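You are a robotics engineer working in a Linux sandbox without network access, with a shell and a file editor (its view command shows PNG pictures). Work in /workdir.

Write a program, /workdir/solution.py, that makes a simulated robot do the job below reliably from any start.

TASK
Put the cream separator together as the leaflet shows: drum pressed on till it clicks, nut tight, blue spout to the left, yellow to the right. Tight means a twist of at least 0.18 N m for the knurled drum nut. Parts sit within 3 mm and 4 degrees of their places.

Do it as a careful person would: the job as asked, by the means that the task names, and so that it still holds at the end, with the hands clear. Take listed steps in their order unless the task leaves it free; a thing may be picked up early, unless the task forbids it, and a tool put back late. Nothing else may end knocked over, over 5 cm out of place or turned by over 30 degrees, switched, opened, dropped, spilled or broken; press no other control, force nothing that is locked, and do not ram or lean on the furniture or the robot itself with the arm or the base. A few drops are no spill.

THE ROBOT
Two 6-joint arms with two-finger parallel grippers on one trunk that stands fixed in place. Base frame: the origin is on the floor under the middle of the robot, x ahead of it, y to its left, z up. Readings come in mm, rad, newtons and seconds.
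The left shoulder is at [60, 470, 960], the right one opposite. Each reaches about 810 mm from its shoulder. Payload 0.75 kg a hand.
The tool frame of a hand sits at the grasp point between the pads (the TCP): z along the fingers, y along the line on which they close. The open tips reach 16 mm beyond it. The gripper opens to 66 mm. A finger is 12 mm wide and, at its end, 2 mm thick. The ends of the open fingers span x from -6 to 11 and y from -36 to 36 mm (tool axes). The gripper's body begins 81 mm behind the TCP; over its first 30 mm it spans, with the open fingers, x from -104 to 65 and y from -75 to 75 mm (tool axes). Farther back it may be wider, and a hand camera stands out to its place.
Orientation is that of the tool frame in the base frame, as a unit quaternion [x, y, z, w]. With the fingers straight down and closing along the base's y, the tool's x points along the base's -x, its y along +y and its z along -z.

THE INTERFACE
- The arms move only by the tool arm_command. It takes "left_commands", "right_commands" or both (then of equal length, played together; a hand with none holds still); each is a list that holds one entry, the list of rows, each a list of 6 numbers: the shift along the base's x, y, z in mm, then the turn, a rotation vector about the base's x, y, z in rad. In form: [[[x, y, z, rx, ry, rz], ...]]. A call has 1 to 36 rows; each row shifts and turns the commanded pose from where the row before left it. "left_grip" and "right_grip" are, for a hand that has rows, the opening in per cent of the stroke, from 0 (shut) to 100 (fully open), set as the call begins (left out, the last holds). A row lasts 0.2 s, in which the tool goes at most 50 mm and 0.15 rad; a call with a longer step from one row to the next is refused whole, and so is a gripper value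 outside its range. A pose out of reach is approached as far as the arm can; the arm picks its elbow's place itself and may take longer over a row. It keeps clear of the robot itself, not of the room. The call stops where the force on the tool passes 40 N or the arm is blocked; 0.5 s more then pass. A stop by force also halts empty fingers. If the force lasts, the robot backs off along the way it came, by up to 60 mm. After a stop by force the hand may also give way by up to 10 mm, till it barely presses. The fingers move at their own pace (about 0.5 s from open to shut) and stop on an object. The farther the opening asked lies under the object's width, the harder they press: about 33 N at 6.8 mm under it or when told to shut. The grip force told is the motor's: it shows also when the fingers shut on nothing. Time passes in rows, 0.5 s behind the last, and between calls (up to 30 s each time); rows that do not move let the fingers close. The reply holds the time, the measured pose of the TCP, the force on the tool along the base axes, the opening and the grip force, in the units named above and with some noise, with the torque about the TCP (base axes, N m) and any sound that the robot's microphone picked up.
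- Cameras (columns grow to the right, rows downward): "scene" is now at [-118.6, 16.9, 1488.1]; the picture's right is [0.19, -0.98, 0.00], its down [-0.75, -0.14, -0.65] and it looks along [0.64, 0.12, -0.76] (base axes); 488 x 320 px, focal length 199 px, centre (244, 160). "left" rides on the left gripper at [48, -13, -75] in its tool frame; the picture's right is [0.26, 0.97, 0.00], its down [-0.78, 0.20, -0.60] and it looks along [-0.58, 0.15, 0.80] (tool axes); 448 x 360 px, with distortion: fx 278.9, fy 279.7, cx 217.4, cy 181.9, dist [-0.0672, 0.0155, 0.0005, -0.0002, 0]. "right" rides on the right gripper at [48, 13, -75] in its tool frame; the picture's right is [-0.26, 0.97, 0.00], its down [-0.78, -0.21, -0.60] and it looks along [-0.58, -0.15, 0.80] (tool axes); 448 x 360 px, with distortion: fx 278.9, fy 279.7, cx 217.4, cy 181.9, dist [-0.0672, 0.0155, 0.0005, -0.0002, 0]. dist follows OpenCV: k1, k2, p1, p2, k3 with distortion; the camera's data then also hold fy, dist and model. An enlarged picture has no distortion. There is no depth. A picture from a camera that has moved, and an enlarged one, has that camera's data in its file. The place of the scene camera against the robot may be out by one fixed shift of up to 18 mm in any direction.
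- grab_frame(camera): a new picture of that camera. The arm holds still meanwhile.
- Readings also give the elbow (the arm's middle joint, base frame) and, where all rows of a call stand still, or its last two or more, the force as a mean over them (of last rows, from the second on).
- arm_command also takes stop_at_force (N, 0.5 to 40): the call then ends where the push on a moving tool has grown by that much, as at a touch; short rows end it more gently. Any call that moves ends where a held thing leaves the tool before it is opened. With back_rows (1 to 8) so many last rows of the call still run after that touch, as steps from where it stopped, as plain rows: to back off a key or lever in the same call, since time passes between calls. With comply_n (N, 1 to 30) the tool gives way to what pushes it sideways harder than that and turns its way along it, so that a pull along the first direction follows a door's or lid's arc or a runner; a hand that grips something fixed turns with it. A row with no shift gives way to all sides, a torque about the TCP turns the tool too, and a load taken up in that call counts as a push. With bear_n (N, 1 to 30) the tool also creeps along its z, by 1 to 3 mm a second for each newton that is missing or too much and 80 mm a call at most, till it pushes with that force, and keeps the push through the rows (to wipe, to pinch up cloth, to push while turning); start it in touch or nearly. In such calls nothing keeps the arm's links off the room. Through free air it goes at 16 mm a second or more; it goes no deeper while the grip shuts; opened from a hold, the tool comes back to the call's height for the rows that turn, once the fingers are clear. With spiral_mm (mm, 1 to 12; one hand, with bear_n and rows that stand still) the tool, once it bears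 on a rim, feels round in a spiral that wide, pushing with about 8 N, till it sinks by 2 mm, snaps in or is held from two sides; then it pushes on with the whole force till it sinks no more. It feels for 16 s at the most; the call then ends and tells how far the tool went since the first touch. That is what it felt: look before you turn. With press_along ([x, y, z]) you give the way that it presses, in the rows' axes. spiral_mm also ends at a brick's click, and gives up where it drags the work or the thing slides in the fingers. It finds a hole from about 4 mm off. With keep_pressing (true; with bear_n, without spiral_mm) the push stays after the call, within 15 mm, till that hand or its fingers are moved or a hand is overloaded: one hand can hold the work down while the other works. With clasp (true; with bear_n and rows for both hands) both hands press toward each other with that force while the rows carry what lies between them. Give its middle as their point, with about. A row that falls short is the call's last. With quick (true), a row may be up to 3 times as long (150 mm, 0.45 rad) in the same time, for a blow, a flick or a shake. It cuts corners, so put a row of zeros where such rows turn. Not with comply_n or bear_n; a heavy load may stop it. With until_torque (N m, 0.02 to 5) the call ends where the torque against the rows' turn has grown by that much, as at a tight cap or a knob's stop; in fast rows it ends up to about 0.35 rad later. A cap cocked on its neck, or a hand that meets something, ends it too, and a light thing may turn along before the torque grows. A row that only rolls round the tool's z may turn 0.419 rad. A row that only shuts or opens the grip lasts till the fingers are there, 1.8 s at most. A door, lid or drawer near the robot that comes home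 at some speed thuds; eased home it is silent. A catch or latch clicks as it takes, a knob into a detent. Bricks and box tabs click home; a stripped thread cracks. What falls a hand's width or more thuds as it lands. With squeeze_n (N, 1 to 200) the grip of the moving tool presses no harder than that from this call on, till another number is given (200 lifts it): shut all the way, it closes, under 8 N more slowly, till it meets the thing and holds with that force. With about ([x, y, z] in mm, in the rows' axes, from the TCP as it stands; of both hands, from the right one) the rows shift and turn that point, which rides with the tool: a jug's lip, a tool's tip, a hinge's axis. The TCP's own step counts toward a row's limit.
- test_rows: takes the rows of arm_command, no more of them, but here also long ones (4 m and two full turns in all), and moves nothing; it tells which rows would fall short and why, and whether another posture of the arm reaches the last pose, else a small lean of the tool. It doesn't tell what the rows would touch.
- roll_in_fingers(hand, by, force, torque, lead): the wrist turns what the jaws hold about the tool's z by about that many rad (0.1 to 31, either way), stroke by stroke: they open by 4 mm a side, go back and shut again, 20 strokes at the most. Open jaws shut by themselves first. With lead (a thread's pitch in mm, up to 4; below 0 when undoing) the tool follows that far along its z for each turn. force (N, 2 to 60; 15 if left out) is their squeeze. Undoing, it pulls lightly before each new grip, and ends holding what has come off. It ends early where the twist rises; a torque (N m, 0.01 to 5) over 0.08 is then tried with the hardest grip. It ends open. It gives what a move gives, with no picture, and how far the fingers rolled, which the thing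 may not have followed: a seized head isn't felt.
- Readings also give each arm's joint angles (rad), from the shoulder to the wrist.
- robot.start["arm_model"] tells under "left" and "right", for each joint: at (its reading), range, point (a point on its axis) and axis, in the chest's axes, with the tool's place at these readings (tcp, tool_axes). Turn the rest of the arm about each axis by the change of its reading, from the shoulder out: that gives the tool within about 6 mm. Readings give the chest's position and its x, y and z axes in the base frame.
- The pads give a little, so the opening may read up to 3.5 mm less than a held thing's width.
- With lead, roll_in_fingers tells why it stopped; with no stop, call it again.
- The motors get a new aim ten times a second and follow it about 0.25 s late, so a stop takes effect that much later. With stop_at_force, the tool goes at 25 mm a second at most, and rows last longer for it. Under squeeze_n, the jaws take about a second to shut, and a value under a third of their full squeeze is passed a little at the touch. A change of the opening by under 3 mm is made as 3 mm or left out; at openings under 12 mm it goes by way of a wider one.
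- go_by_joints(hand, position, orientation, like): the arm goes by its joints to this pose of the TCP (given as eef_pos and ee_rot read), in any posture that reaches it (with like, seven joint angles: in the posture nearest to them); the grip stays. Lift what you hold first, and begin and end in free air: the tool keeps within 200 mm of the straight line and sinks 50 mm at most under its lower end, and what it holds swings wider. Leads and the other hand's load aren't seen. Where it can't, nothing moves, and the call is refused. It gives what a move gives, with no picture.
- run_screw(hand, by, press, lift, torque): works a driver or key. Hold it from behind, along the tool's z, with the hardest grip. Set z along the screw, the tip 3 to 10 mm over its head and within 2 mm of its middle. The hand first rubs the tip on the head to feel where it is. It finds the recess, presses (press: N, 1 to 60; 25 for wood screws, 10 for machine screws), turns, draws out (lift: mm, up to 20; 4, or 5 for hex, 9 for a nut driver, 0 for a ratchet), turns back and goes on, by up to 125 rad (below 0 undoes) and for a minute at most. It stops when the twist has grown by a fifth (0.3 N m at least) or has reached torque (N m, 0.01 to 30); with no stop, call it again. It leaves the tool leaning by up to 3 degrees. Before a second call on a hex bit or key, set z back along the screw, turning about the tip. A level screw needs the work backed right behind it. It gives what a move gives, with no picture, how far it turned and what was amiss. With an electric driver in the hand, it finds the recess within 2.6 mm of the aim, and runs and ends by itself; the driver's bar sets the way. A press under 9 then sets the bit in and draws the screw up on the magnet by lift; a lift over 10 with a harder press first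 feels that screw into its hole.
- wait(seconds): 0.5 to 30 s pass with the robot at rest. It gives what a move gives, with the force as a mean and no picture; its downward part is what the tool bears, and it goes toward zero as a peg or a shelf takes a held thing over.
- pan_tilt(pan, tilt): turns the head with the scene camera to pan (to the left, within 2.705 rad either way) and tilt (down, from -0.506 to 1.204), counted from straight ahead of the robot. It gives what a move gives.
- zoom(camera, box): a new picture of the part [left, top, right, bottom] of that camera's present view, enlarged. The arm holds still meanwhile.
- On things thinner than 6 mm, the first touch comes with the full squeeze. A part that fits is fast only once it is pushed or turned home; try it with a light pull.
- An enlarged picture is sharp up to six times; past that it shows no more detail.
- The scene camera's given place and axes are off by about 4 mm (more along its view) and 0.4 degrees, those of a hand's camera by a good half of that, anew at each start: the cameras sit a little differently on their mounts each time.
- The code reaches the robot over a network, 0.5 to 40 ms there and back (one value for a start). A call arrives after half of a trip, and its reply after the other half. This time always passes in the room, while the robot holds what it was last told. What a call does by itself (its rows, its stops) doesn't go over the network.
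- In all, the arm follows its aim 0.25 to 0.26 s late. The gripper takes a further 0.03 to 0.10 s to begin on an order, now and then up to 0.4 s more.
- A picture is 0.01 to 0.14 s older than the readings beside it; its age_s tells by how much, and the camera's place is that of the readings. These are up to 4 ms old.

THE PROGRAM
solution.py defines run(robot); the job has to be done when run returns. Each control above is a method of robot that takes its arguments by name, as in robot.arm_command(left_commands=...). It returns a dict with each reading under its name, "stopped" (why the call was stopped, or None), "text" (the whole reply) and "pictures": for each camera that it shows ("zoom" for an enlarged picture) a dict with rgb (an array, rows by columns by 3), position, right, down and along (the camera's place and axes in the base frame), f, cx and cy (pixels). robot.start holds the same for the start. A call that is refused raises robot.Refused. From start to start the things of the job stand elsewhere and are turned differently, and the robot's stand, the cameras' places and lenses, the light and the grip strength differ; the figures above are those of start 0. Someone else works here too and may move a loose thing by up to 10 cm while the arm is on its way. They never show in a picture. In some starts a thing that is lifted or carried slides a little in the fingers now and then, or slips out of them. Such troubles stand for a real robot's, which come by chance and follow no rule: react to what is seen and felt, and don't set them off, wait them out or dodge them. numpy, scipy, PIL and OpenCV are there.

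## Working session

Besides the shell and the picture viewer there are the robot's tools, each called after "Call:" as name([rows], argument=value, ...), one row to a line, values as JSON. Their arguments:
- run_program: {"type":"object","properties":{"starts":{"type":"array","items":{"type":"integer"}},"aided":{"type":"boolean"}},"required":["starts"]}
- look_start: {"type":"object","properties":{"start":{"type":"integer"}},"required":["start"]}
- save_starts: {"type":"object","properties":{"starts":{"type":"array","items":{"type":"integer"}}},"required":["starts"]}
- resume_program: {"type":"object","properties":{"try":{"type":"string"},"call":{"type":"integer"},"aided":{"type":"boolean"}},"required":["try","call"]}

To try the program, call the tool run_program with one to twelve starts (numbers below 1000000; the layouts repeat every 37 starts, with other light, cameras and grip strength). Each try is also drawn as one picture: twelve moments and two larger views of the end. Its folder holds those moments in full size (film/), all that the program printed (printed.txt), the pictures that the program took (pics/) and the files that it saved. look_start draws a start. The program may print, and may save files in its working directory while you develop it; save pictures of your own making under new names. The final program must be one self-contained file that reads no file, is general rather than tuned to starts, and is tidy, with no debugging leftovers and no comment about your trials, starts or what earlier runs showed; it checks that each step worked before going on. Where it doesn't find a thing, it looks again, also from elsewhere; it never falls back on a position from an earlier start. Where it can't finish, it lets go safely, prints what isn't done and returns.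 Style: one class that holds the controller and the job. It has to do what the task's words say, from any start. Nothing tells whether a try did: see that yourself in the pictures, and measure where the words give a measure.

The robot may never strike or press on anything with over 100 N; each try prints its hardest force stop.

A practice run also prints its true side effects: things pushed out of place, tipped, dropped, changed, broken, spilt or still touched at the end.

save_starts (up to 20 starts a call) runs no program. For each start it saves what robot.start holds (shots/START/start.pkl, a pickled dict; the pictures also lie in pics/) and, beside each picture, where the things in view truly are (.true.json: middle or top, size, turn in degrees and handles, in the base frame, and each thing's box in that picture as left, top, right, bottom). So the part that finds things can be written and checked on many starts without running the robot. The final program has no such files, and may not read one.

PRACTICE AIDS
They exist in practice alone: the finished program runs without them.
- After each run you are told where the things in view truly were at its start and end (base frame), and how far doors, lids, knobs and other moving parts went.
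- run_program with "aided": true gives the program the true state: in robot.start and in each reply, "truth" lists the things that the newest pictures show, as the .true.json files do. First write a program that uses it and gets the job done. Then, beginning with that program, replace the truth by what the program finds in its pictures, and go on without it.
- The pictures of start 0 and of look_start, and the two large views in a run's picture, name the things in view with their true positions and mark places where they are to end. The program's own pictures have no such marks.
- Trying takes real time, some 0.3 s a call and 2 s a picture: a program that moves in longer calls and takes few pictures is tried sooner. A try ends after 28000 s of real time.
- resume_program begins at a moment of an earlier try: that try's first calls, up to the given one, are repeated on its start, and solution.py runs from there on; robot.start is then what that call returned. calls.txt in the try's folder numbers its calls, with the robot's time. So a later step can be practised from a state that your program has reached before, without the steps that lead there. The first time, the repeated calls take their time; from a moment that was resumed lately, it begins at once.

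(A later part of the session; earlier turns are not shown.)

```bash
cd /workdir && cat src/h_motion.py src/i_plan.py
```

```text
    # ------------------------------------------------------------ moving

    def command_for(self, hand, q, sense=0.0, push=0.0):
        """The pose to command so that the soft joints, moving in a sense, rest at q and push down."""
        links = link_frames(q)
        weight, effort = weight_torques(links), joint_torques(links, links[5][:3, 3], -push * UP)
        play = JOINT_PLAY + (0, 0.001 * abs(weight[1]), 0, 0, 0, 0)
        sense = np.clip(sense + effort / 0.1, -1, 1)
        return frame(SHOULDERS[hand]) @ link_frames(q + JOINT_GIVE * (effort - weight) + play * sense)[5]

    def send(self, hand, poses, **options):
        """Plays commanded poses as rows; tells whether they all ran."""
        rows = []
        for pose in poses:
            step = np.r_[(pose - self.aim[hand])[:3, 3], untwist(pose @ inv(self.aim[hand]))[3:]]
            count = int(max(norm(step[:3]) / 48, norm(step[3:]) / 0.145)) + 1
            rows += [(step / count).tolist()] * count
            self.aim[hand] = pose
        for first in range(0, len(rows), 36):
            self.read(self.robot.arm_command(**{hand + "_commands": [rows[first:first + 36]]}, **options))
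            if self.now["stopped"] or "out of reach" in self.now["text"]:
                for halted in SIDE if self.now["stopped"] else [hand]:
                    self.aim[halted], self.trim[halted] = self.command_for(halted, self.q[halted]), np.zeros(6)
                return False
        return True

    def drive(self, hand, path, speed=30.0, push=0.0, learn=True, **options):
        """Follows joint angles from where the arm is, at so many mm a row, easing in and out."""
        fine = [self.q[hand]]
        for q in path:
            fine += list(np.linspace(fine[-1], q, int(abs(q - fine[-1]).max() / 0.05) + 2)[1:])
        tools = [link_frames(q)[5] for q in fine]
        steps = np.array([untwist(inv(a) @ b) for a, b in zip(tools, tools[1:])])
        way = np.r_[0, np.cumsum(np.maximum(norm(steps[:, :3], axis=1) / speed, norm(steps[:, 3:], axis=1) / 0.11))]
        count = int(way[-1]) + (3 if way[-1] > 1.5 else 2)
        pace = np.minimum(np.minimum(np.arange(count), np.arange(count)[::-1]) + 1, 3)
        marks = np.cumsum(pace) / pace.sum() * way[-1]
        poses, last, sense = [], fine[0], np.zeros(6)
        for q in np.stack([np.interp(marks, way, column) for column in np.transpose(fine)], 1):
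            sense = np.clip(sense + (q - last) / (0.001, 0.001, 0.002, 0.003, 0.003, 0.004), -1, 1)
            poses.append(self.command_for(hand, q + self.trim[hand], sense, push))
            last = q
        done = self.send(hand, poses, **options)
        if done and learn:
            self.trim[hand] += 0.3 * np.clip(fine[-1] - self.q[hand], -0.012, 0.012)
        return done

    def grip(self, hand, opening, **options):
        self.opening[hand] = opening
        self.send(hand, [self.aim[hand]] * 3, **{hand + "_grip": min(100 * opening / STROKE, 100)}, **options)
        return self.now[hand + "_gripper_width"]

    def line(self, hand, start, end):
        """Joint angles along a straight move of the tool, or None if it leaves the joints' ranges."""
        step = untwist(inv(start) @ end)
        shares = np.linspace(0, 1, int(norm(step[:3]) / 8 + norm(step[3:]) / 0.1) + 2)[1:]
        path = self.solve(hand, np.array([start @ twist(share * step) for share in shares]))
        return list(path) if within_range(path, 0.08).all() else None

    def slide(self, hand, tool, speed=12.0, **options):
        """Moves the tool straight to a pose."""
        path = self.line(hand, self.tool(hand), tool)
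        return path is not None and self.drive(hand, path, speed, **options)

    def settle(self, hand, tool, sideways=0.8, upright=2.0):
        """Corrects until the tool is at a pose, within so many mm; tells whether it got near."""
        def miss():
            now = self.tool(hand)
            return norm(np.r_[(now - tool)[:3, 3] / (sideways, sideways, upright), untwist(inv(tool) @ now)[3:] / 0.02])

        for tolerance in (1, 1, 1, 1.2, 1.4, 1.7):
            if miss() < tolerance or not self.slide(hand, tool):
                break
        return miss() < 3

    # ------------------------------------------------------------ keeping clear

    def terrain(self, hand=None, without=None, extra=()):
        """Height maps of all that stands in a hand's way, with a narrow and a wide margin."""
        spots = MAP_CORNER + MAP_CELL * (np.indices(MAP_SHAPE).transpose(1, 2, 0) + 0.5)
        heights = np.where(spots[..., 0] < TRUNK_FRONT, TRUNK_TOP, self.ground(spots)).astype(np.float32)
        clouds = [moved(self.pose(name), SKINS[name]) for name in self.anchor
                  if name not in (without, "board") and self.held.get(name, "") != hand]
        if hand:
            clouds += [moved(pose, body.skin) + shift for body, pose in self.arm_bodies(OTHER[hand])
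                       for shift in ((8, 8, 8), (8, -8, 8), (-8, 8, 8), (-8, -8, 8))]
        points = np.vstack(clouds + list(extra))
        np.maximum.at(heights, map_cells(points), points[:, 2].astype(np.float32))
        return Record(narrow=cv2.dilate(heights, np.ones((3, 3))) + 1.0,
                      wide=cv2.dilate(heights, cv2.getStructuringElement(cv2.MORPH_ELLIPSE, (15, 15))) + 12.0)

    def hand_points(self, hand, width):
        """Points on a hand in tool axes, with the part that it holds."""
        finger = FINGER.skin + (0, width / 2, 0)
        palm = [body.skin + 3 * unit(body.skin - body.centre) for body in PALM + [CAMERA_CASE[hand]]]
        return np.vstack([finger, finger * (1, -1, 1)] + palm)

    def clearance(self, hand, q, points, heights):
        """How far the given points of the tool and the forearm stay above a height map."""
        links = self.links(hand, q)
        points = np.vstack([moved(links[5], points), moved(links[2], ARM_LINK.skin)])
        return (points[:, 2] - heights[map_cells(points)]).min()

    def route(self, hand, goal, opening):
        """A clear path to the joint angles: straight, or by way of raised ends."""
        terrain = self.terrain(hand)
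        points = np.vstack([self.hand_points(hand, opening)] + [
            moved(inv(self.tool(hand)) @ self.pose(name), SPARSE[name]) for name in self.held
            if self.held[name] == hand])

        def exits(q):
            tool = self.links(hand, q)[5]
            homeward = unit(np.r_[SHOULDERS[hand][:2] - tool[:2, 3], 0])
            floor = min(0, self.clearance(hand, q, points, terrain.narrow)) - 0.5
            for rise, back in ((0, 0), (25, 0), (50, 0), (50, 40), (90, 0), (90, 50), (90, 110), (140, 0),
                               (140, 70), (140, 150), (200, 0), (200, 100), (200, 200), (270, 120), (30, 100)):
                path = self.line(hand, tool, frame(rise * UP + back * homeward) @ tool)
                if (path is not None and self.clearance(hand, path[-1], points, terrain.wide) > 0
                        and all(self.clearance(hand, p, points, terrain.narrow) > floor for p in path)):
                    yield rise + back, path

        def free(a, b):
            return all(self.clearance(hand, q, points, terrain.wide) > 0
                       for q in np.linspace(a, b, int((abs(b - a) @ (60, 50, 35, 20, 20, 12))) + 2))

        pairs = sorted(itertools.product(exits(self.q[hand]), exits(goal)), key=lambda pair: pair[0][0] + pair[1][0])
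        for detour in ([], [PARKED[hand] * (0, 1, 1, 1, 1, 1) + (goal[0], 0, 0, 0, 0, 0)], [PARKED[hand]]):
            for (_, out), (_, back) in pairs:
                stops = [out[-1], *detour, back[-1]]
                if all(free(a, b) for a, b in zip(stops, stops[1:])):
                    return out + detour + back[::-1] + [goal]
        return None

    def travel(self, hand, goal, opening=None):
        """Takes a hand to the joint angles through free air; an empty one changes its opening there."""
        width = self.now[hand + "_gripper_width"]
        path = self.route(hand, goal, width if opening is None else opening)
        if path is None:
            return False
        if opening is not None and abs(opening - width) > 2:
            self.grip(hand, opening)
        return self.drive(hand, path)

    def park(self, hand):
        return abs(self.q[hand] - PARKED[hand]).max() < 0.1 or self.travel(hand, PARKED[hand])

    # ------------------------------------------------------------ planning

    def seat(self, name):
        """A part's place: on the axis of the part which takes it or, if it has play, halfway to the motor's."""
        guide = GUIDES[name] if GUIDES.get(name) in self.seated else "motor"
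        middle = (self.pose(guide if name in TIGHT_FITS else "motor") + self.pose(guide))[:2, 3] / 2
        return frame((*middle, self.pose("motor")[2, 3] + SEATS[name]), (0, 0, HEADINGS.get(name, 0) + self.facing))

    def rest(self, name):
        """Where a part comes to rest when it is set on: the nut stays at the top of its thread."""
        return raised(self.seat(name), THREAD * (name == "nut"))

    def goals(self, name):
        """The poses in which a part may be set on the separator, with what speaks against each."""
        seat = self.rest(name)
        if name == "stopper":
            return [(seat @ turn, 0 if i % 18 == 0 else 12) for i, turn in enumerate(TURNS)]
        return [(seat, 0), (raised(seat, FLOAT_DROP), 5)] if name == "float" else [(seat, 0)]

    def stages(self, name, terrain):
        """Poses on free parts of the board where a part can be put down to be taken anew."""
        attitudes = TURNS[:1] if name in ROUND else TURNS[::3]
        if name == "stopper":
            attitudes = [*TURNS[:18:2], *(attitudes @ LYING[0])]
        elif lean(self.pose(name)) > 0.8:
            attitudes = [*attitudes, *(TURNS[::3] @ frame(turn=untwist(self.pose(name))[3:]))]
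        board, found = self.pose("board")[:3, 3], []
        for x, y in itertools.product(np.arange(-140, 70, 25), np.arange(-330, 331, 30)):
            for attitude in attitudes:
                shift = board + (x, y, -moved(attitude, DENSE[name])[:, 2].min())
                points = moved(attitude, SPARSE[name][:400]) + shift
                foot = points[points[:, 2] < board[2] + 3]
                if ((abs(foot - board)[:, :2] < BOARD_HALF + (15 if name in WIDE else -8)).all()
                        and terrain.wide[map_cells(points)].max() < board[2] + 13):
                    found.append(frame(shift) @ attitude)
        found.sort(key=lambda pose: pose[0, 3] + 0.4 * abs(pose[1, 3]))
        toppled = name == "stopper" and lean(self.pose(name)) > 0.8
        return [(found[i], 8.0 if toppled and lean(found[i]) < 0.8 else 4.0)
                for i in self.random.permutation(min(len(found), 800))[:150]]

    @staticmethod
    def hover_height(name, pose, terrain):
        """How far a part has to rise from a pose to be free of what is under it or reaches through it."""
        points = moved(pose, np.vstack([SPARSE[name], SHAPES[name][0].centre]))
        return max(terrain.narrow[map_cells(points)].max() - points[:, 2].min(), 5) + 9

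    def way_in(self, hand, tool, kind, terrain, part):
        """The pose from which the open hand can come straight to a grip on a part's points, if there is one."""
        points = self.hand_points(hand, kind.opening)
        there = moved(tool, points)
        if (there[:, 2] < terrain.narrow[map_cells(there)]).any() or touches(hand, tool, kind.opening, part):
            return None
        for upward in (0, 0.6, 3):
            away = unit(upward * UP - tool[:3, 2])
            path = self.line(hand, tool, frame(45 * away) @ tool)
            if (path is not None and within_range(path[-1])
                    and all(self.clearance(hand, q, points, terrain.narrow) > 0 for q in path)
                    and not any(touches(hand, frame(way * away) @ tool, kind.opening, part) for way in range(9, 46, 9))):
                return frame(45 * away) @ tool
        return None

    def terminal(self, name, pose, cost, terrain, picking=False):
        """A pose of a part at one end of a move, with what speaks against each hand, kind of grip and turn there."""
        kinds = grips_of(name, self.covered(name))
        tools = pose @ np.array([kind.ready if picking else kind.tools for kind in kinds])
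        rises = (0, 0 if self.covered(name) else self.hover_height(name, pose, terrain))
        costs = np.array([sum(strain(self.solve(hand, raised(tools, rise))) for rise in rises) for hand in SIDE])
        costs += np.array([[np.inf if kind.slewed and pose[2, 2] < 0.9 else kind.cost] for kind in kinds])
        return Record(pose=pose, tools=tools, terrain=terrain, tried=set(),
                      costs=np.where(tools[..., 2, 2] > -0.05, np.inf, costs / 2 + cost))

    def plan(self, name, limit, before=(), after=(), whim=0.0):
        """A part's next move: straight to the separator if that costs under a limit, else the cheapest way.

        Points that are to be kept clear of may be given for the time before it is taken, and after.
        A whim adds chance to the costs, so that a move which failed isn't tried in the same way again.
        """
        def pooled(ends):
            costs = np.min([end.costs for end in ends], 0)
            return costs.min(-1, keepdims=True) if name in ROUND else costs

        def leg(origin, ends):
            """The cheapest way from one end to any of some others: at both, the end and (hand, kind, turn)."""
            total = pooled([origin]) + pooled(ends)
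            hand, kind, turn = np.unravel_index(total.argmin(), total.shape)
            turns = slice(None) if name in ROUND else turn
            return [(end, (hand, kind, end.costs[hand, kind].argmin() if name in ROUND else turn))
                    for end in (origin, min(ends, key=lambda end: end.costs[hand, kind, turns].min()))]

        def clear(end, grip):
            if grip not in end.tried:
                end.tried.add(grip)
                if self.way_in(hands[grip[0]], end.tools[grip[1:]], kinds[grip[1]], end.terrain,
                               moved(end.pose, DENSE[name])) is None:
                    end.costs[grip] = np.inf
            return end.costs[grip] < np.inf

        hands, kinds = list(SIDE), grips_of(name, self.covered(name))
        later = self.terrain(without=name, extra=after)
        start = self.terminal(name, self.pose(name), 0, self.terrain(without=name, extra=before), True)
        start.costs += whim * self.random.random(start.costs.shape[:2] + (1,))
        goals, stages = [self.terminal(name, *goal, later) for goal in self.goals(name)], None
        for _ in range(4000):
            here, onward = pooled([start]), pooled(goals)
            cost, via = (here + onward).min() if limit else np.inf, None
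            if cost > limit and stages is None:
                stages = [self.terminal(name, *stage, later) for stage in self.stages(name, later)]
            for stage in stages or []:
                there = pooled([stage])
                total = (here + there).min() + (there + onward).min()
                if total < cost:
                    cost, via = total, stage
            if cost == np.inf:
                return None
            steps = leg(start, goals) if via is None else leg(start, [via]) + leg(via, goals)
            if all(clear(*step) for step in steps):
                (_, (hand, kind, turn)), (end, (_, _, end_turn)) = steps[:2]
                hold = kinds[kind].tools[turn]
                return Record(name=name, hand=hands[hand], kind=kinds[kind], start=start.pose, hold=hold,
                              tool=kinds[kind].ready[turn], final=via is None, cost=cost,
                              watched=via is None or name == "stopper",
                              goal=end.tools[kind, end_turn] @ inv(hold))
        return None
```

```bash
cd /workdir && cat src/j_look.py; cat dev.py; cat full.py; cat ev.sh
```

```text
    # ------------------------------------------------------------ looking

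    def snap(self, camera, box=None):
        if box is None:
            return self.robot.grab_frame(camera=camera)["pictures"][camera]
        return self.robot.zoom(camera=camera, box=[int(edge) for edge in box])["pictures"]["zoom"]

    def lens(self, camera):
        """A camera's plain picture from before, moved to where the camera is now."""
        pic, mount = self.plain[camera]
        return Record(**{**vars(pic), "given": self.reading.get(camera, np.eye(4)) @ mount})

    def focus(self, camera, points):
        """A picture that is enlarged as far as the given points allow."""
        lens = self.lens(camera)
        pixels = project(lens, moved(inv(self.camera(lens)), points))
        low, high = pixels.min(0), pixels.max(0)
        share = max(((high - low + 24) / lens.size).max(), 1 / 6 if camera == "scene" else 1 / 3)
        if share > 0.8:
            return picture(camera, self.snap(camera))
        half = np.round(lens.size * share / 2)
        middle = np.clip(np.round((low + high) / 2), half, lens.size - half)
        return picture(camera, self.snap(camera, [*(middle - half), *(middle + half)]))

    def overview(self):
        """The whole work place from the head, put together from six enlarged pictures."""
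        width, height = self.lens("scene").size // 4
        tiles = [[self.snap("scene", (left, top, left + width, top + height))
                  for left in width // 2 + width * np.arange(3)] for top in (height - 10, 2 * height - 10)]
        return picture("scene", {**tiles[0][0], "rgb": np.vstack([np.hstack([tile["rgb"] for tile in row])
                                                                  for row in tiles])})

    def loosen(self, key, spread):
        self.cov[self.slot[key], self.slot[key]] += np.diag(np.square(spread))

    def loosen_turn(self, name, point, spread):
        """Allows for a part having turned about the upright through one of its points."""
        pose = twist(self.error(name)) @ self.anchor[name][1]
        way = spread * np.r_[np.cross(moved(pose, point), pose[:3, 2]), pose[:3, 2]]
        self.cov[self.slot[name], self.slot[name]] += np.outer(way, way)

    def age(self):
        """Lets go of what was known about an arm's error in a posture that it has left."""
        for hand in SIDE:
            change, slot = norm(self.q[hand] - self.looked_from[hand]), self.slot[hand, "slack"]
            kept = np.exp(-change / 0.4)
            self.state[slot] *= kept
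            self.cov[slot] *= kept
            self.cov[:, slot] *= kept
            self.loosen((hand, "slack"), np.array(ARM_ERRORS["slack"]) * np.sqrt(1.02 - kept ** 2))
            self.loosen((hand, "joints"), np.full(6, 0.001 * np.sqrt(change)))
            self.looked_from[hand] = self.q[hand]

    def match(self, pics, name):
        """Fits all known things to the pictures; gives how well each body of one of them matches, if in view."""
        self.age()
        views, qualities = self.fit(pics, [key for key in self.anchor if key != "leaflet"]), []
        for body in SHAPES[name]:
            shares = [view.quality for view in views if view.body is body for _ in view.points]
            if len(shares) > 15:
                qualities.append(np.mean(shares))
        return qualities or [0.0]

    def look(self, name, cameras, *spreads, around=None, more=()):
        """Measures a part, allowing for wider and wider spreads until it matches well; gives how well, or 0."""
        points = moved(self.pose(name), SPARSE[name])
        points = points if around is None else np.vstack([points, around])
        pics = [self.focus(camera, points) for camera in cameras] + list(more)
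        self.age()
        state, cov, best = self.state, self.cov, None
        for spread in spreads:
            if best and name in SPOUTS and best.qualities[-1] < MATCHED < best.qualities[0]:
                self.anchor[name] = best.anchor[0], best.anchor[1] @ self.spout_turn(pics, name, self.pose(name))
            self.state, self.cov = state, cov.copy()
            self.loosen(name, spread)
            self.loosen_turn(name, np.zeros(3), 0.1 if best and name not in ROUND else 0.0)
            qualities = self.match(pics, name)
            if best is None or np.mean(qualities) > max(np.mean(best.qualities) + 0.05, MATCHED):
                best = Record(qualities=qualities, state=self.state, cov=self.cov, anchor=self.anchor[name])
            self.state, self.cov, self.anchor[name] = best.state, best.cov, best.anchor
            if (min if spread is spreads[0] else np.mean)(best.qualities) > WELL_MATCHED:
                break
        return best.qualities[0] if best.qualities[0] > MATCHED else 0.0

    def stack_pictures(self, cameras):
        """Pictures of the whole separator, whose parts may have been pushed sideways on each other."""
        riders = [name for name in STACK if name in self.seated]
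        self.loosen("motor", CREPT)
        for lowest, name in enumerate(riders):
            shear = SHEAR * (4 if GUIDES.get(name) in self.held else 1)
            self.loosen_turn(name, np.zeros(3), 0.0 if name in ROUND else shear / 60)
            for axis in (0, 1):
                rows = [self.slot[rider].start + axis for rider in riders[lowest:]]
                self.cov[np.ix_(rows, rows)] += shear ** 2
        points = np.vstack([moved(self.pose(name), SPARSE[name]) for name in ("motor", *riders)])
        return [self.focus(camera, points) for camera in cameras]

    def viewpoints(self, hand, target, distances, elevations):
        """Clear postures in which a hand's camera looks at a point, with their bearings and elevations."""
        heading = bearing(hand, frame(target))
        place, axis = map(np.array, CAMERA_MOUNT[hand])
        terrain, points, found = self.terrain(hand), self.hand_points(hand, STROKE)[::5], []
        for swing, elevation, distance in itertools.product(np.radians(np.arange(-60, 61, 15)), elevations, distances):
            tool = tool_pointing(heading + swing, PI / 2 - elevation - np.arctan2(-axis[0], axis[2]))
            tool[:3, 3] = target - moved(tool, place + distance * unit(axis))
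            q = self.solve(hand, tool)
            if strain(q) < 3 and self.clearance(hand, q, points, terrain.wide) > 15:
                found.append(Record(q=q, eye=moved(tool, place), distance=distance, swing=swing, elevation=elevation))
        return found

    def watch(self, hand, name):
        """Brings a hand to where its camera sees a part from the side, across the head's view."""
        points = moved(self.pose(name), SPARSE[name][:150])
        target, head = points.mean(0), self.camera(self.lens("scene"))[:3, 3]
        obstacles = [entry for entry in self.obstacles(self.lens(hand)) if entry[0] is not FINGER]
        foot = points[points[:, 2] < points[:, 2].min() + 20]

        def merit(view):
            seen = unhidden(foot + 3 * unit(view.eye - foot), view.eye, obstacles).mean()
            across = norm(np.cross(unit(view.eye - target), unit(head - target)))
            return 4 * min(seen, 0.4) + 2 * across - view.distance / 300 - 0.3 * strain(view.q)

        views = self.viewpoints(hand, target, (260, 320, 400), np.radians((15, 25, 35, 45)))
        return any(self.travel(hand, view.q, STROKE) for view in sorted(views, key=merit, reverse=True)[:3])

    # ------------------------------------------------------------ taking stock

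    def find_motor(self, pic):
        """Finds the motor, by which all other places are then reckoned."""
        prior = self.state.copy(), self.cov.copy()
        if not self.find("motor", [pic], [TURNS[:1]], np.array([380.0, -300]), np.array([720.0, 300])):
            return False
        motor, (self.state, self.cov) = frame((*self.pose("motor")[:2, 3], TABLE + BOARD_THICKNESS)), prior
        self.assume("motor", motor, np.zeros(6))
        self.assume("board", motor @ frame((-50, 0, 0)), (2, 2, 0, 0, 0, 0))
        self.assume("holder", motor @ frame((40, 145, 0)), (2, 2, 0, 0, 0, 0))
        self.match([pic], "motor")
        return True

    def find_loose(self, name, pics):
        """Searches the whole work place for a part in the ways that it can stand or lie."""
        middle = self.pose("board")[:2, 3]
        if name == "leaflet":
            return self.find(name, pics, [about(2, np.radians(np.arange(-24, 25, 3))) @ about(1, 0.53)],
                             middle + (220, -500), middle + (440, 200))
        ways = [TURNS[:1]]
        if name == "stopper":
            ways = [TURNS[:18:2]] + [TURNS[::2] @ lying for lying in LYING]
        elif name in self.handled:
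            ways += [TURNS[::2] @ about(0, tilt) for tilt in TIPPED.get(name, [])]
        return self.find(name, pics, ways, middle - (215, 530), middle + (310, 530))

    def search_for(self, name, overview):
        """Looks for a part with the hands' cameras, from one place after another."""
        middle = self.pose("board")[:3, 3]
        for spot, hand in itertools.product(((170, 0, 0), (0, 250, 0), (0, -250, 0), (-100, 0, 0)), SIDE):
            views = self.viewpoints(hand, middle + spot, (380, 460), np.radians((35, 45, 55)))
            view = min(views, key=lambda view: strain(view.q) - 2 * view.elevation, default=None)
            if view and self.travel(hand, view.q, STROKE):
                pic = picture(hand, self.snap(hand))
                self.match([pic], "motor")
                found = self.find_loose(name, [pic, overview])
                self.park(hand)
                if found:
                    return True
        return False

    def astray(self, overview):
        """The loose things whose places are unknown, or which the picture doesn't show there."""
        self.age()
        views = self.fit([overview], [name for name in self.anchor if name != "leaflet"])
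        return [name for name in ("motor", *BY_SIZE) if name not in self.seated and (
            name not in self.anchor or any(view.quality < 0.3 and len(view.points) > 20 for view in views
                                           if view.body is SHAPES[name][0]))]

    def take_stock(self):
        """Looks over the work place and finds anew whatever has been moved."""
        if not self.astray(self.overview()):
            return
        for hand in SIDE:
            self.park(hand)
        overview = self.overview()
        lost = self.astray(overview)
        if "motor" in lost:
            lost.remove("motor")
            self.loosen("motor", (50, 50, 0, 0, 0, 0))
            self.match([overview], "motor")
        for name in lost:
            self.forget(name)
        for name in [name for name in lost if not self.find_loose(name, [overview])]:
            self.search_for(name, overview)

    def calibrate(self, hand):
        """Learns an arm's errors from pictures of the things taken in different postures."""
        views = self.viewpoints(hand, self.pose("motor")[:3, 3] + 80 * UP, (340, 400), np.radians((30, 40, 50)))
        for swing, elevation in ((0, 0.87), (0.6, 0.52), (-0.6, 0.52)):
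            view = min(views, default=None,
                       key=lambda view: norm((view.swing - swing, view.elevation - elevation)) + view.distance / 1e3)
            if view and self.travel(hand, view.q + (0, 0, 0, 0, 0, 0.7 * swing), STROKE):
                self.match([picture(hand, self.snap(hand))], "motor")
        self.park(hand)

    def survey(self):
        """Finds the motor and the things around it, and learns the arms' errors."""
        for hand in SIDE:
            self.drive(hand, [PARKED[hand]])
        for pan, tilt in ((0.0, 0.87), (0.12, 0.8), (-0.12, 0.8)):
            self.read(self.robot.pan_tilt(pan=pan, tilt=tilt))
            pic = picture("scene", self.snap("scene"))
            self.plain["scene"] = pic, pic.given
            overview = self.overview()
            if self.find_motor(overview):
                break
        else:
            raise Stuck("the motor was not found")
        for name in ("leaflet", *BY_SIZE):
            self.find_loose(name, [overview])
        for hand in SIDE:
            self.calibrate(hand)

    def motor_heading(self):
        """How far the motor is turned from facing the robot, by the side edges of its dark label."""
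        angles, heights = np.meshgrid(np.radians(np.arange(-55, 55.1, 0.25)), np.arange(36, 67, 2.0))
        radii = np.interp(heights, *SHAPES["motor"][0].profile[2:6, ::-1].T)
        points = moved(self.pose("motor"), np.stack([-radii * np.cos(angles), -radii * np.sin(angles), heights], -1))
        pic = self.focus("scene", points[[0, -1]].reshape(-1, 3))
        pixels = project(pic, moved(inv(self.camera(pic)), points)).astype(np.float32)
        slope = np.gradient(np.median(cv2.remap(pic.tones[..., 0], pixels, None, cv2.INTER_LINEAR), 0))
        first, last = angles[0, slope.argmin()], angles[0, slope.argmax()]
        return (first + last) / 2 if abs(last - first - LABEL_WIDTH) < 0.06 else 0.0

"""dev wrapper: logging, overlays, checkpoints"""
import sys,os,time,pickle,traceback; sys.path.insert(0,'/workdir')
import numpy as np,cv2
from PIL import Image
import sep
from sep import *
np.set_printoptions(precision=2,suppress=True,linewidth=220)
NAMES={'separator motor':'motor','separator drum':'drum','dividing cone':'cone','drum cover':'cover','knurled drum nut':'nut','skim milk spout':'blue spout','cream spout':'yellow spout','float chamber':'chamber','milk float':'float','separator bowl':'bowl','milk stopper':'stopper','dairy board':'board'}
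LOG=open('log.txt','w') if os.path.basename(os.getcwd())!='workdir' else sys.stdout
def log(*a): print(*a,file=LOG,flush=True)
class Spy:
    def __init__(s,robot,n=0): s.r=robot; s.n=n; s.start=robot.start; s.Refused=robot.Refused; s.truth={}; s.rec=[]; s.note(robot.start)
    def note(s,r):
        for t in r.get('truth') or []:
            if t['name'] in NAMES: s.truth[NAMES[t['name']]]=t
    def __getattr__(s,k):
        f=getattr(s.r,k)
        def g(**kw):
            s.n+=1; t=time.time(); r=f(**kw); s.note(r); r['real']=time.time()-t
            s.rec.append((s.n,k,kw,{a:b for a,b in r.items() if a not in('pictures','truth','arm_model')}))
            extra=[l for l in r['text'].split('\n') if not l.startswith(('t:','left_','right_','chest','head')) and 'joints allow' not in l and not l.startswith('stops so far')] if k not in('zoom','grab_frame') else []
            if r.get('stopped') or extra: log(f'   !{s.n} {k}',r.get('stopped'),' | '.join(extra)[:300])
            return r
        return g
def ov(a,pic,views):
    im=pic.rgb.copy(); sc=1 if im.shape[1]>600 else 2
    im=cv2.resize(im,None,fx=sc,fy=sc,interpolation=cv2.INTER_CUBIC)
    for v in views:
        if v.pic is pic:
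            for p in (a.traced(v,a.state)[0]+.5)*sc-.5: cv2.circle(im,tuple(np.round(p*16).astype(int)),14,(0,255,0) if v.quality>MATCHED else (255,0,0),-1,cv2.LINE_AA,4)
    return im
def fmt(u): return '[%.1f %.1f %.1f|%.1f %.1f %.1f]'%(*u[:3],*np.degrees(u[3:]))
class Dev(Assembler):
    quiet=0; shots=0
    def rel(s,n):
        P=s.pose(n); M=s.pose('motor'); a=P[:3,2]
        return '(%.1f %.1f %.1f tilt %.1f %.1f%s)'%(*(P-M)[:3,3],np.degrees(np.arcsin(a[0])),np.degrees(np.arcsin(a[1])),'' if n in ROUND else ' yaw %.1f'%np.degrees(np.arctan2(P[1,0],P[0,0])))
    def err(s,n):
        T=s.robot.truth
        if n not in T or 'motor' not in T: return ''
        L=SKINS[n]; c=moved(s.pose(n),(L.max(0)+L.min(0))/2); o=np.array([*T['motor']['centre'][:2],758])-s.pose('motor')[:3,3]
        return 'err%s tt%s'%((c+o-T[n]['centre']).round(1),T[n]['tilt'])
    def match(s,pics,name):
        pre=pickle.dumps(s.pack()); s._v=[]; q=super().match(pics,name); n=s.robot.n; tag=f'{n:04d}'
        while os.path.exists(f'ov/{tag}.pkl'): tag+='b'
        os.makedirs('ov',exist_ok=True); pickle.dump((pre,[{**{k:getattr(p,k) for k in('camera','given','rgb','bend','focal','centre')}} for p in pics],name),open(f'ov/{tag}.pkl','wb'))
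        for p in pics: Image.fromarray(ov(s,p,s._v)).save(f'ov/{tag}_{p.camera}.jpg',quality=88)
        log(f' {tag} match {name} q'+'/'.join('%.2f'%x for x in q),' '.join(p.camera[0].upper()+':'+','.join(f'{v.name[:3]}{v.quality*100:.0f}'+(f'/{len(v.points)}' if v.name==name else '') for v in s._v if v.pic is p and (v.name==name or v.quality<.5)) for p in pics),s.rel(name) if name in s.anchor else '',s.err(name) if name in s.anchor else '')
        return q
    def fit(s,pics,names):
        s._v=super().fit(pics,names); return s._v
    def find(s,name,*a,**k):
        t=time.time(); e=super().find(name,*a,**k); log(f' {s.robot.n} find {name} {e:.1f} {time.time()-t:.0f}s',s.rel(name) if e and 'motor' in s.anchor else '',s.err(name) if e and 'motor' in s.anchor else ''); return e
    def drive(s,hand,path,*a,**k):
        r=super().drive(hand,path,*a,**k); want=s.links(hand,path[-1])[5]; T=s.tool(hand)
        log(f'  {s.robot.n} drive {hand[0]} {len(path)}{"" if r else " FAILED"} miss',fmt(np.r_[(T-want)[:3,3],untwist(T@inv(want))[3:]]),'F',np.round(s.now[hand+'_contact_force']).astype(int),'w%.1f'%s.now[hand+'_gripper_width'],k or ''); return r
    def grip(s,hand,opening,**k):
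        w=super().grip(hand,opening,**k); log(f'  {s.robot.n} grip {hand[0]} {opening:.0f} -> {w} f{s.now[hand+"_grasp_force"]}'); return w
    def route(s,*a,**k):
        t=time.time(); r=super().route(*a,**k)
        if r is None or time.time()-t>2: log('  route',a[0],r is not None,'%.1fs'%(time.time()-t))
        return r
    def plan(s,name,*a,**k):
        t=time.time(); m=super().plan(name,*a,**k)
        if m is None: log('PLAN',name,None)
        else:
            T=s.pose(name)@m.tool if name in s.anchor else m.tool; G=m.goal@m.hold; f=lambda T:np.degrees(np.arccos(-T[2,2]))
            log(f'PLAN {name} {m.hand} w{m.kind.width:.0f} tilt {f(T):.0f}->{f(G):.0f} final {m.final} cost {m.cost:.1f} {time.time()-t:.1f}s')
        return m
    def transfer(s,m):
        s.checkpoint(m.name[:3]+str(s.robot.n)); r=super().transfer(m); log('TRANSFER',m.name,r,s.misfit(m.name,s.rest(m.name)) if m.name in s.anchor and m.final else ''); tr(s,m.name); return r
    def motor_heading(s):
        r=super().motor_heading(); log('HEADING %.1f'%np.degrees(r)); tr(s,'nut'); return r
    def turn_nut(s,st,*a):
        r=super().turn_nut(st,*a); T=s.robot.truth
        o=OTHER[st.hand]; log('STROKE',a,r,'h%.1f'%(s.pose('nut')-s.pose('motor'))[2,3],*([f"rel {(T['nut']['yaw']-T['motor']['yaw'])%360:.0f} z{T['nut']['centre'][2]:.0f} motor {T['motor']['centre'][:2]} {T['motor']['yaw']:.0f}"] if 'nut' in T and 'motor' in T else []),'helper',np.round(s.now[o+'_contact_force']).astype(int),(s.tool(o)-s.pose('motor'))[:3,3].round(1)); return r
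    def inspect(s,l):
        r=super().inspect(l); log('INSPECT',r); est(s); return r
    def put_right(s): s.checkpoint('right'); return super().put_right()
    def tighten(s): s.checkpoint('tighten'); return super().tighten()
    def astray(s,p):
        r=super().astray(p)
        if r: log(f' {s.robot.n} ASTRAY',r,[(v.name[:3],round(v.quality,2),len(v.points)) for v in s._v if v.name in r]); os.makedirs('ov',exist_ok=True); Image.fromarray(ov(s,p,s._v)).save(f'ov/{s.robot.n:04d}_astray.jpg',quality=85)
        return r
    def pack(s): return {k:v for k,v in vars(s).items() if k not in('robot','_v','plain')}
    def checkpoint(s,tag):
        s.read(s.robot.wait(seconds=0.5)); log(f'CHECKPOINT {tag} call {s.robot.n}')
        pickle.dump((s.pack(),s.plain,s.robot.n,s.robot.truth),open(f'ck_{tag}.pkl','wb'))
def _wrap(k):
    def f(s,*a,**kw):
        r=getattr(Assembler,k)(s,*a,**kw)
        if not r or k in('press',): log(f' {s.robot.n} {k.upper()}',r)
        return r
    setattr(Dev,k,f)
for k in('hold_down','approach','take','lift','finish','bring','align','lower','press','insert','put_back','search_for','watch','travel','settle'): _wrap(k)
def start(robot,cls=Dev,resume=None):
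    if resume is None: return cls(Spy(robot))
    d,plain,n,truth=pickle.load(open(resume,'rb')); a=cls.__new__(cls); vars(a).update(d); a.plain=plain; a.robot=Spy(robot,n); a.robot.truth={**truth,**a.robot.truth}; a.read(robot.start); return a
def guarded(a,f):
    t=time.time()
    try: f(a)
    except Exception: log(traceback.format_exc()); print('CRASH',traceback.format_exc()[-400:])
    pickle.dump(a.robot.rec,open('rec.pkl','wb')); R=a.robot.rec; T=[e[3]['t'] for e in R if 't' in e[3]] or [0]; log('END calls',a.robot.n,'real %.0fs sim %.0fs cpu %.0fs'%(time.time()-t,T[-1]-T[0],time.process_time()),{k:(sum(e[1]==k for e in R),round(sum(e[3]['real'] for e in R if e[1]==k))) for k in {e[1] for e in R}})
def tr(a,n):
    T=a.robot.truth
    if n not in T or 'motor' not in T: return
    M=np.array([*T['motor']['centre'][:2],758]); t=T[n]; L=SKINS[n]
    P=frame(t['centre'],(0,0,np.radians(t['yaw'])))@frame(-(L.max(0)+L.min(0))/2)
    log('TRUE',n,(P[:3,3]-M).round(1),'yaw',t['yaw'],'tilt',t['tilt'],'foot',np.array(t['foot_top_z'])-758,'motor',T['motor']['centre'],T['motor']['yaw'])

def est(a):
    ns=[n for n in STACK if n in a.seated]; T=a.robot.truth
    log('EST',*[f"{n[:3]}{a.off_axis(n).round(1)}"+('' if n in ROUND else '%.1f'%np.degrees(np.arctan2(*a.pose(n)[1::-1,0]))) for n in ns])
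    if 'motor' in T: log('TRU',*[f"{n[:3]}{np.subtract(T[n]['centre'],T['motor']['centre'])[:2]-(0,{'blue spout':40,'yellow spout':-33}.get(n,0))}{T[n]['yaw']:.0f}/{T[n]['centre'][2]:.0f}" for n in ns if n in T],'motor',T['motor']['centre'][:2],T['motor']['yaw'])
import sys; sys.path.insert(0,'/workdir')
from dev import *
def run(robot): guarded(start(robot),lambda a:a.run())
#!/bin/bash
# events of a run folder
grep -v -E "^  [0-9]+ (drive . [0-9]+ miss|grip)|^ [0-9]+b* match|CHECKPOINT|^STROKE|^TRUE|find .*err|None stops so far" /workdir/runs/$1/log.txt | cut -c1-${2:-150}
```

```bash
cd /workdir && cat src/b_shapes.py src/c_pictures.py
```

```text
# ---------------------------------------------------------------- shapes

def thinned(points, step):
    """About one point for each cube of the given size, in shuffled order."""
    kept = np.unique(np.round(points / step).astype(int), axis=0, return_index=True)[1]
    return points[np.random.default_rng(0).permutation(kept)]


def lathe(profile, place=np.eye(4)):
    """A body of revolution from (radius, height, whether the crease there shows as an edge)."""
    profile = np.array(profile, float)
    corners, rings = profile[:, :2], []
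    for a, b in zip(corners, corners[1:]):
        for r, z in np.linspace(a, b, int(norm(b - a) / 1.5) + 2):
            angles = np.linspace(0, 2 * PI, int(r * 4.2) + 2)
            rings.append(np.c_[r * np.cos(angles), r * np.sin(angles), np.full(len(angles), z)])
    middle = (corners[:, 1].min() + corners[:, 1].max()) / 2
    return Record(profile=corners, creases=np.flatnonzero(profile[:, 2]), planes=None, place=place,
                  skin=moved(place, np.vstack(rings)), centre=middle * UP,
                  size=norm(corners - (0, middle), axis=1).max())


def block(*sections, step=1.5, rounding=0.0):
    """The convex body around rectangles, each (z, x from, x to, y from, y to)."""
    corners = np.array([(x, y, s[0]) for s in sections for x in s[1:3] for y in s[3:5]], float)
    hull, skin = ConvexHull(corners), []
    for triangle in corners[hull.simplices]:
        n = int(norm(triangle - triangle[[1, 2, 0]], axis=1).max() / step) + 1
        i, j = np.triu_indices(n + 1)
        skin.append(np.c_[i, j - i, n - j] / n @ triangle)
    centre = corners.mean(0)
    return Record(corners=corners, planes=np.unique(hull.equations.round(5), axis=0), place=np.eye(4),
                  skin=np.vstack([thinned(np.vstack(skin), step), corners]), centre=centre,
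                  size=norm(corners - centre, axis=1).max(), rounding=rounding)


def box(x, y, z, step=1.5, rounding=0.0):
    return block((z[0], *x, *y), (z[1], *x, *y), step=step, rounding=rounding)


def tube(length):
    return lathe([(0, 0, 0), (9.3, 0, 0), (9.3, length, 1), (0, length, 0)],
                 frame((0, -60.5, 18), (PI / 2 + 6.7 / length, 0, 0)))


def tray(hole, length):
    """A spout: a ring-shaped tray with a tube."""
    return [lathe([(hole, 6.5, 0), (54.5, 0, 0), (54.5, 6.3, 0), (60, 6.3, 1), (60, 32.1, 1), (57.1, 32.1, 1),
                   (57.1, 9.5, 0), (hole + 3.3, 9.5, 0), (hole + 3.3, 22.2, 1), (hole, 22.2, 1), (hole, 6.5, 1)]),
            tube(length)]


TABLE, BOARD_THICKNESS = 750.0, 8.0
BOARD_HALF = np.array([165.0, 400.0])
SHAPES = {
    "board": [box((-165, 165), (-400, 400), (-0.1, 0), 10)],
    "leaflet": [box((0, 2), (-211, 211), (0, 300), 3)],
    "holder": [lathe([(6.6, 0, 0), (18.5, 0, 1), (18.5, 20, 1), (6.6, 20, 1), (6.6, 0, 0)])],
    "motor": [lathe([(0, 0, 0), (72.6, 0, 0), (76.2, 8, 1), (76, 20.7, 0), (68.7, 70.8, 0), (65, 95, 0),
                     (60, 100.2, 1), (60, 118.1, 1), (57.3, 118.1, 1), (57.3, 100.2, 0), (11.6, 100.2, 0),
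                     (11.6, 106.5, 1), (5, 106.5, 0), (5, 123, 0), (3.8, 124.5, 1), (0, 124.5, 0)])],
    "drum": [lathe([(0, 0, 0), (28.8, 0, 1), (28.8, 12, 1), (25, 12, 0), (11.2, 34, 1), (7, 34, 0),
                    (7, 56, 1), (5.1, 56, 0), (5.1, 69, 1), (0, 69, 0)])],
    "cone": [lathe([(24, 0, 0), (25.9, 0, 1), (13.8, 20, 0), (10.7, 20, 0), (10.7, 34, 1), (7.5, 34, 1),
                    (7.5, 18, 0), (24, 0, 0)])],
    "cover": [lathe([(27, 0, 0), (29.1, 0, 1), (29.1, 7.6, 1), (17.6, 28.2, 1), (17.6, 43, 0), (16.6, 44.1, 1),
                     (7.5, 44.1, 1), (7.5, 28, 0), (27, 0, 0)])],
    "nut": [lathe([(6.3, 0, 0), (14.4, 0, 1), (14.4, 10.9, 0), (13.7, 12, 1), (6.3, 12, 1), (6.3, 0, 0)])],
    "blue spout": tray(31.7, 79.5),
    "yellow spout": tray(21.8, 64.8),
    "chamber": [lathe([(0, 0, 0), (54.5, 0, 0), (54.5, 6.5, 0), (60.1, 6.5, 1), (60.1, 42.3, 1), (57.2, 42.3, 1),
                       (57.2, 12, 0), (26.3, 12, 0), (26.3, 24, 1), (23.5, 24, 1), (23.5, 16, 0), (0, 16, 0)])],
    "float": [lathe([(0, 0, 0), (19.6, 0, 0), (21.6, 2, 1), (21.6, 16, 1), (19.6, 18.1, 1), (3.9, 18.1, 0),
                     (3.9, 22, 0), (3, 23.1, 1), (0, 23.1, 0)])],
    "bowl": [lathe([(0, 0, 0), (54.7, 0, 1), (54.7, 6.5, 0), (57.1, 6.5, 0), (91.8, 42.1, 1), (91.8, 84, 1),
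                    (88.1, 84, 1), (88.1, 42.8, 1), (57, 10.2, 1), (11.8, 10.2, 0), (11.8, 26.3, 1), (7.8, 26.3, 1),
                    (7.8, 8, 0), (0, 8, 0)])],
    "stopper": [lathe([(0, 0, 0), (5.7, 0, 1), (5.7, 18.5, 0), (10, 18.5, 1), (10, 22.3, 1), (4.7, 22.3, 0),
                       (4.7, 87, 0), (0, 87, 0)]), box((-22, 22), (-5.8, 5.8), (87, 104.2), rounding=2.5)],
}

SKINS = {name: np.vstack([body.skin for body in bodies]) for name, bodies in SHAPES.items()}
SPARSE = {name: thinned(skin, 5) for name, skin in SKINS.items()}
DENSE = {name: thinned(skin, 2.5) for name, skin in SKINS.items()}
ROUND = [name for name, bodies in SHAPES.items() if len(bodies) == 1 and bodies[0].planes is None]

# The hand in tool axes. A finger's pad lies at y = 0.
FINGER = block((16, -1, 8, 0, 2), (0, -6, 11, 0, 8), (-20, -15, 16, 0, 17), (-50, -35, 26, 0, 27),
               (-78, -30, 32, 0, 29), step=4)
FINGER_UNDERSIDE = np.array([10.0, 0, 5])
PAD = block((16, -1, 8, 0, 0.1), (0, -6, 11, 0, 0.1), (-5, -8, 12, 0, 0.1), step=1).skin
PALM = [block((-100, -20, 15, -76, 76), (-76, -20, 15, -76, 76), step=6),
        box((-38, 33), (-35, 35), (-100, -76), 6), box((-40, 18), (-28, 28), (-140, -100), 6),
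        box((-112, -40), (-25, 25), (-140, -93), 6), box((-35, 35), (-35, 35), (-215, -140), 8)]
CAMERA_CASE = {"left": box((33, 65), (-24, -3), (-93, -73), 5), "right": box((33, 65), (3, 24), (-93, -73), 5)}
CAMERA_MOUNT = {"left": ((48, -13, -75), (-0.58, 0.15, 0.8)), "right": ((48, 13, -75), (-0.58, -0.15, 0.8))}
ARM_LINK = box((-40, 320), (-40, 40), (-40, 40), 12)


def touches(hand, tool, opening, points):
    """Whether a hand comes too close to any of the points."""
    local = moved(inv(tool), points)
    beside = np.c_[local[:, 0], abs(local[:, 1]) - opening / 2, local[:, 2]]
    tests = [(FINGER, beside, 2.0)] + [(body, local, 5.0) for body in PALM + [CAMERA_CASE[hand]]]
    return any((body.planes[:, :3] @ spots.T + body.planes[:, 3:]).max(0).min() < margin
               for body, spots, margin in tests)


def outline(body, eye, step):
    """Points on a body's creases and silhouette seen from eye, with tangents and surface normals."""
    if body.planes is not None:
        parts = [np.zeros((0, 9))]
        for a, b in itertools.combinations(body.corners, 2):
            outward = np.sign((a + b) / 2 - body.centre) * (a == b)
            if np.count_nonzero(outward) == 2 and np.count_nonzero(outward * (eye - a) > 0) == 1:
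                n = int(np.clip(norm(b - a) / step, 1, 120))
                across = unit(np.cross(b - a, eye - a))
                inset = body.rounding * (outward - across * np.sign(across @ outward))
                points = a - inset + np.outer((np.arange(n) + 0.5) / n, b - a)
                normal = unit(outward) + inset / 0.4
                parts.append(np.c_[points, np.tile(np.r_[unit(b - a), normal], (n, 1))])
        return np.split(np.vstack(parts), 3, axis=1)
    corners = body.profile
    along = unit(np.diff(corners, axis=0))
    outward = along[:, ::-1] * (1, -1)
    at_corner = unit(np.r_[outward[:1], outward] + np.r_[outward, outward[-1:]])
    bearing, rows = np.arctan2(eye[1], eye[0]), [np.zeros((0, 8))]
    for i in body.creases:
        n = int(np.clip(2 * PI * corners[i, 0] / step, 8, 100))
        rows.append(np.c_[bearing + (np.arange(n) + 0.5) * 2 * PI / n,
                          np.tile([*corners[i], 0, 0, *at_corner[i], 1], (n, 1))])
    for a, b, direction, normal in zip(corners, corners[1:], along, outward):
        if b[1] - a[1] > 2:
            grazing = (a[0] + direction[0] / direction[1] * (eye[2] - a[1])) / (norm(eye[:2]) + 1e-6)
            if abs(grazing) < 0.98:
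                n = int(np.clip(norm(b - a) / step, 1, 25))
                places = a + np.outer((np.arange(n) + 0.5) / n, b - a)
                rows += [np.c_[np.full(n, bearing + side * np.arccos(grazing)), places,
                               np.tile([*direction, *normal, 0], (n, 1))] for side in (1, -1)]
    rows = np.vstack(rows)
    c, s = np.cos(rows[:, 0]), np.sin(rows[:, 0])
    points, tangents, normals = (np.c_[rows[:, k] * c, rows[:, k] * s, rows[:, k + 1]] for k in (1, 3, 5))
    return points, tangents + rows[:, 7:] * np.c_[-s, c, 0 * c], normals


def hides(body, points, eye, margin):
    """Which points a body hides from the eye; all in the body's axes."""
    rays = eye - points
    share = np.clip(((body.centre - points) * rays).sum(1) / (rays ** 2).sum(1), 0, 1)
    near = norm(points + share[:, None] * rays - body.centre, axis=1) < body.size + margin
    if not near.any():
        return near
    p, d = points[near], rays[near]
    if body.planes is not None:
        rate = d @ body.planes[:, :3].T + 1e-9
        t = (margin - p @ body.planes[:, :3].T - body.planes[:, 3]) / rate
        near[near] = np.where(rate < 0, t, 0).max(1).clip(0) < np.where(rate > 0, t, 1).min(1).clip(None, 1)
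        return near
    (r0, z0), (dr, dz) = body.profile[:-1].T, np.diff(body.profile, axis=0).T
    dz = np.where(abs(dz) < 1e-3, 1e-3, dz)
    radius, growth = r0 + dr / dz * (p[:, 2:] - z0), dr / dz * d[:, 2:]
    a = (d[:, :2] ** 2).sum(1)[:, None] - growth ** 2 + 1e-12
    b = (p[:, :2] * d[:, :2]).sum(1)[:, None] - radius * growth
    square = b * b - a * ((p[:, :2] ** 2).sum(1)[:, None] - radius ** 2)
    t = (np.multiply.outer((1, -1), np.sqrt(abs(square))) - b) / a
    part = (p[:, 2:] + t * d[:, 2:] - z0) / dz
    near[near] = ((square > 0) & (t > 0) & (t < 1) & (part >= 0) & (part <= 1)).any((0, 2))
    return near


# ---------------------------------------------------------------- pictures

def picture(camera, shot):
    """A camera's picture with its lens data and a field that holds the direction of its edges."""
    given = frame(shot["position"], Rotation.from_matrix(
        np.c_[shot["right"], shot["down"], shot["along"]]).as_rotvec())
    rgb = np.ascontiguousarray(shot["rgb"][..., :3])
    tones = np.sqrt(rgb.astype(np.float32) / 255 + 0.02)
    tones = cv2.GaussianBlur(2 * tones - tones.mean(2, keepdims=True), (0, 0), 0.8)
    smooth = cv2.GaussianBlur(tones, (0, 0), 0.6)
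    slope = (cv2.Sobel(smooth, -1, 1, 0) + 1j * cv2.Sobel(smooth, -1, 0, 1)) / 8
    field = (slope ** 2).sum(2)
    power, across = abs(field), np.angle(field) / 2
    rows, columns = np.indices(power.shape, np.float32)
    noise = np.sqrt(np.median(power[power > 0])) if power.any() else 1.0
    for side in (1, -1):
        field *= power >= cv2.remap(power, columns + side * np.cos(across), rows + side * np.sin(across),
                                    cv2.INTER_LINEAR)
    return Record(camera=camera, given=given, rgb=rgb, tones=tones, noise=noise, blurred={},
                  field=(field / (power + (4 * noise) ** 2)).astype(np.complex64),
                  size=np.array(power.shape[::-1]), bend=shot.get("dist", (0, 0))[:2],
                  focal=np.array([shot["f"], shot.get("fy", shot["f"])]),
                  centre=np.array([shot["cx"], shot["cy"]]) - 0.5)


def project(pic, points):
    flat = points[..., :2] / np.maximum(points[..., 2:], 1)
    square = np.minimum((flat ** 2).sum(-1, keepdims=True), 2)
    return flat * (1 + pic.bend[0] * square + pic.bend[1] * square ** 2) * pic.focal + pic.centre


def in_picture(pic, points):
    pixels = project(pic, points)
    return (points[:, 2] > 25) & ((pixels > 3) & (pixels < pic.size - 4)).all(1)


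def trace(pic, camera, points, tangents):
    """Pixels of outline points, the outline's normals there, and the pixels' rate per mm of shift."""
    local = moved(inv(camera), points)
    pixels = project(pic, local)
    rates = np.stack([project(pic, local + 0.01 * axis) - pixels for axis in camera[:3, :3]], -1) / 0.01
    along = unit((rates @ tangents[..., None])[..., 0])
    return pixels, along[:, ::-1] * (1, -1), rates


def agreement(pic, pixels, normals, blur):
    """How well edges run along outlines, summed over their points; pixels is points x 2 x trials."""
    if blur not in pic.blurred:
        pairs = pic.field.view(np.float32).reshape(pic.field.shape + (2,))
        field = (cv2.GaussianBlur(pairs, (0, 0), blur) * np.float32(2.5 * blur)).view(np.complex64)[..., 0]
        field[[0, -1]] = field[:, [0, -1]] = 0
        pic.blurred[blur] = (field / np.maximum(abs(field), 1)).ravel()
    columns, rows = ((pixels[:, k] + 0.5).astype(np.int32).clip(0, pic.size[k] - 1) for k in (0, 1))
    wanted = ((normals[:, 0] - 1j * normals[:, 1]) ** 2).astype(np.complex64)
    return (wanted @ pic.blurred[blur][rows * pic.size[0] + columns]).real


def nearest_edges(pic, pixels, normals, reach):
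    """The distance along each normal to the likeliest edge, and how clear that edge is."""
    offsets = np.arange(-int(reach) - 2, int(reach) + 2.01, 0.5)
    line = pixels[:, None] + offsets[:, None] * normals[:, None]
    aside = 1.5 * normals[:, None, ::-1] * (1, -1)
    before, middle, after = (cv2.remap(pic.tones, (line + k * aside).astype(np.float32), None, cv2.INTER_LINEAR,
                                       borderMode=cv2.BORDER_REPLICATE) for k in (-1, 0, 1))
    profile = (before + middle + after) / 3
    slope = norm(profile[:, 2:] - profile[:, :-2], axis=2)
    left, peak, right, offsets = slope[:, :-2], slope[:, 1:-1], slope[:, 2:], offsets[2:-2]
    crosswise = norm(after - before, axis=2)[:, 2:-2] / 3
    clear = peak / (peak + 4 * pic.noise) * (
        (peak >= left) & (peak > right) & (peak > 2.5 * pic.noise) & (peak > 2 * crosswise))
    best = np.arange(len(pixels)), (clear * np.exp(-(offsets / reach) ** 2)).argmax(1)
    shift = 0.25 * (left[best] - right[best]) / (left[best] - 2 * peak[best] + right[best] - 1e-9)
    return offsets[best[1]] + shift.clip(-0.25, 0.25), clear[best]


def unhidden(points, eye, obstacles):
    seen = np.ones(len(points), bool)
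    for body, to_body, margin in obstacles:
        if seen.any():
            seen[seen] = ~hides(body, moved(to_body, points[seen]), moved(to_body, eye), margin)
    return seen


def as_obstacles(bodies, pose):
    return [(body, inv(pose @ body.place), 0.0) for body in bodies]


def visible_outline(pic, camera, bodies, pose, obstacles, spacing=5):
    """The outline points of a part that a camera sees, and their tangents, in the part's axes."""
    eye, found = moved(inv(pose), camera[:3, 3]), []
    for body in bodies:
        step = spacing * norm(eye - moved(body.place, body.centre)) / pic.focal[0]
        points, tangents, normals = outline(body, moved(inv(body.place), eye), step)
        found.append(np.c_[moved(body.place, points), tangents @ body.place[:3, :3].T,
                           moved(body.place, points + 0.4 * normals)])
    found = np.vstack(found)
    found = found[in_picture(pic, moved(inv(camera) @ pose, found[:, :3]))]
    found = found[unhidden(moved(pose, found[:, 6:]), camera[:3, 3], obstacles)]
    return found[:, :3], found[:, 3:6]
```

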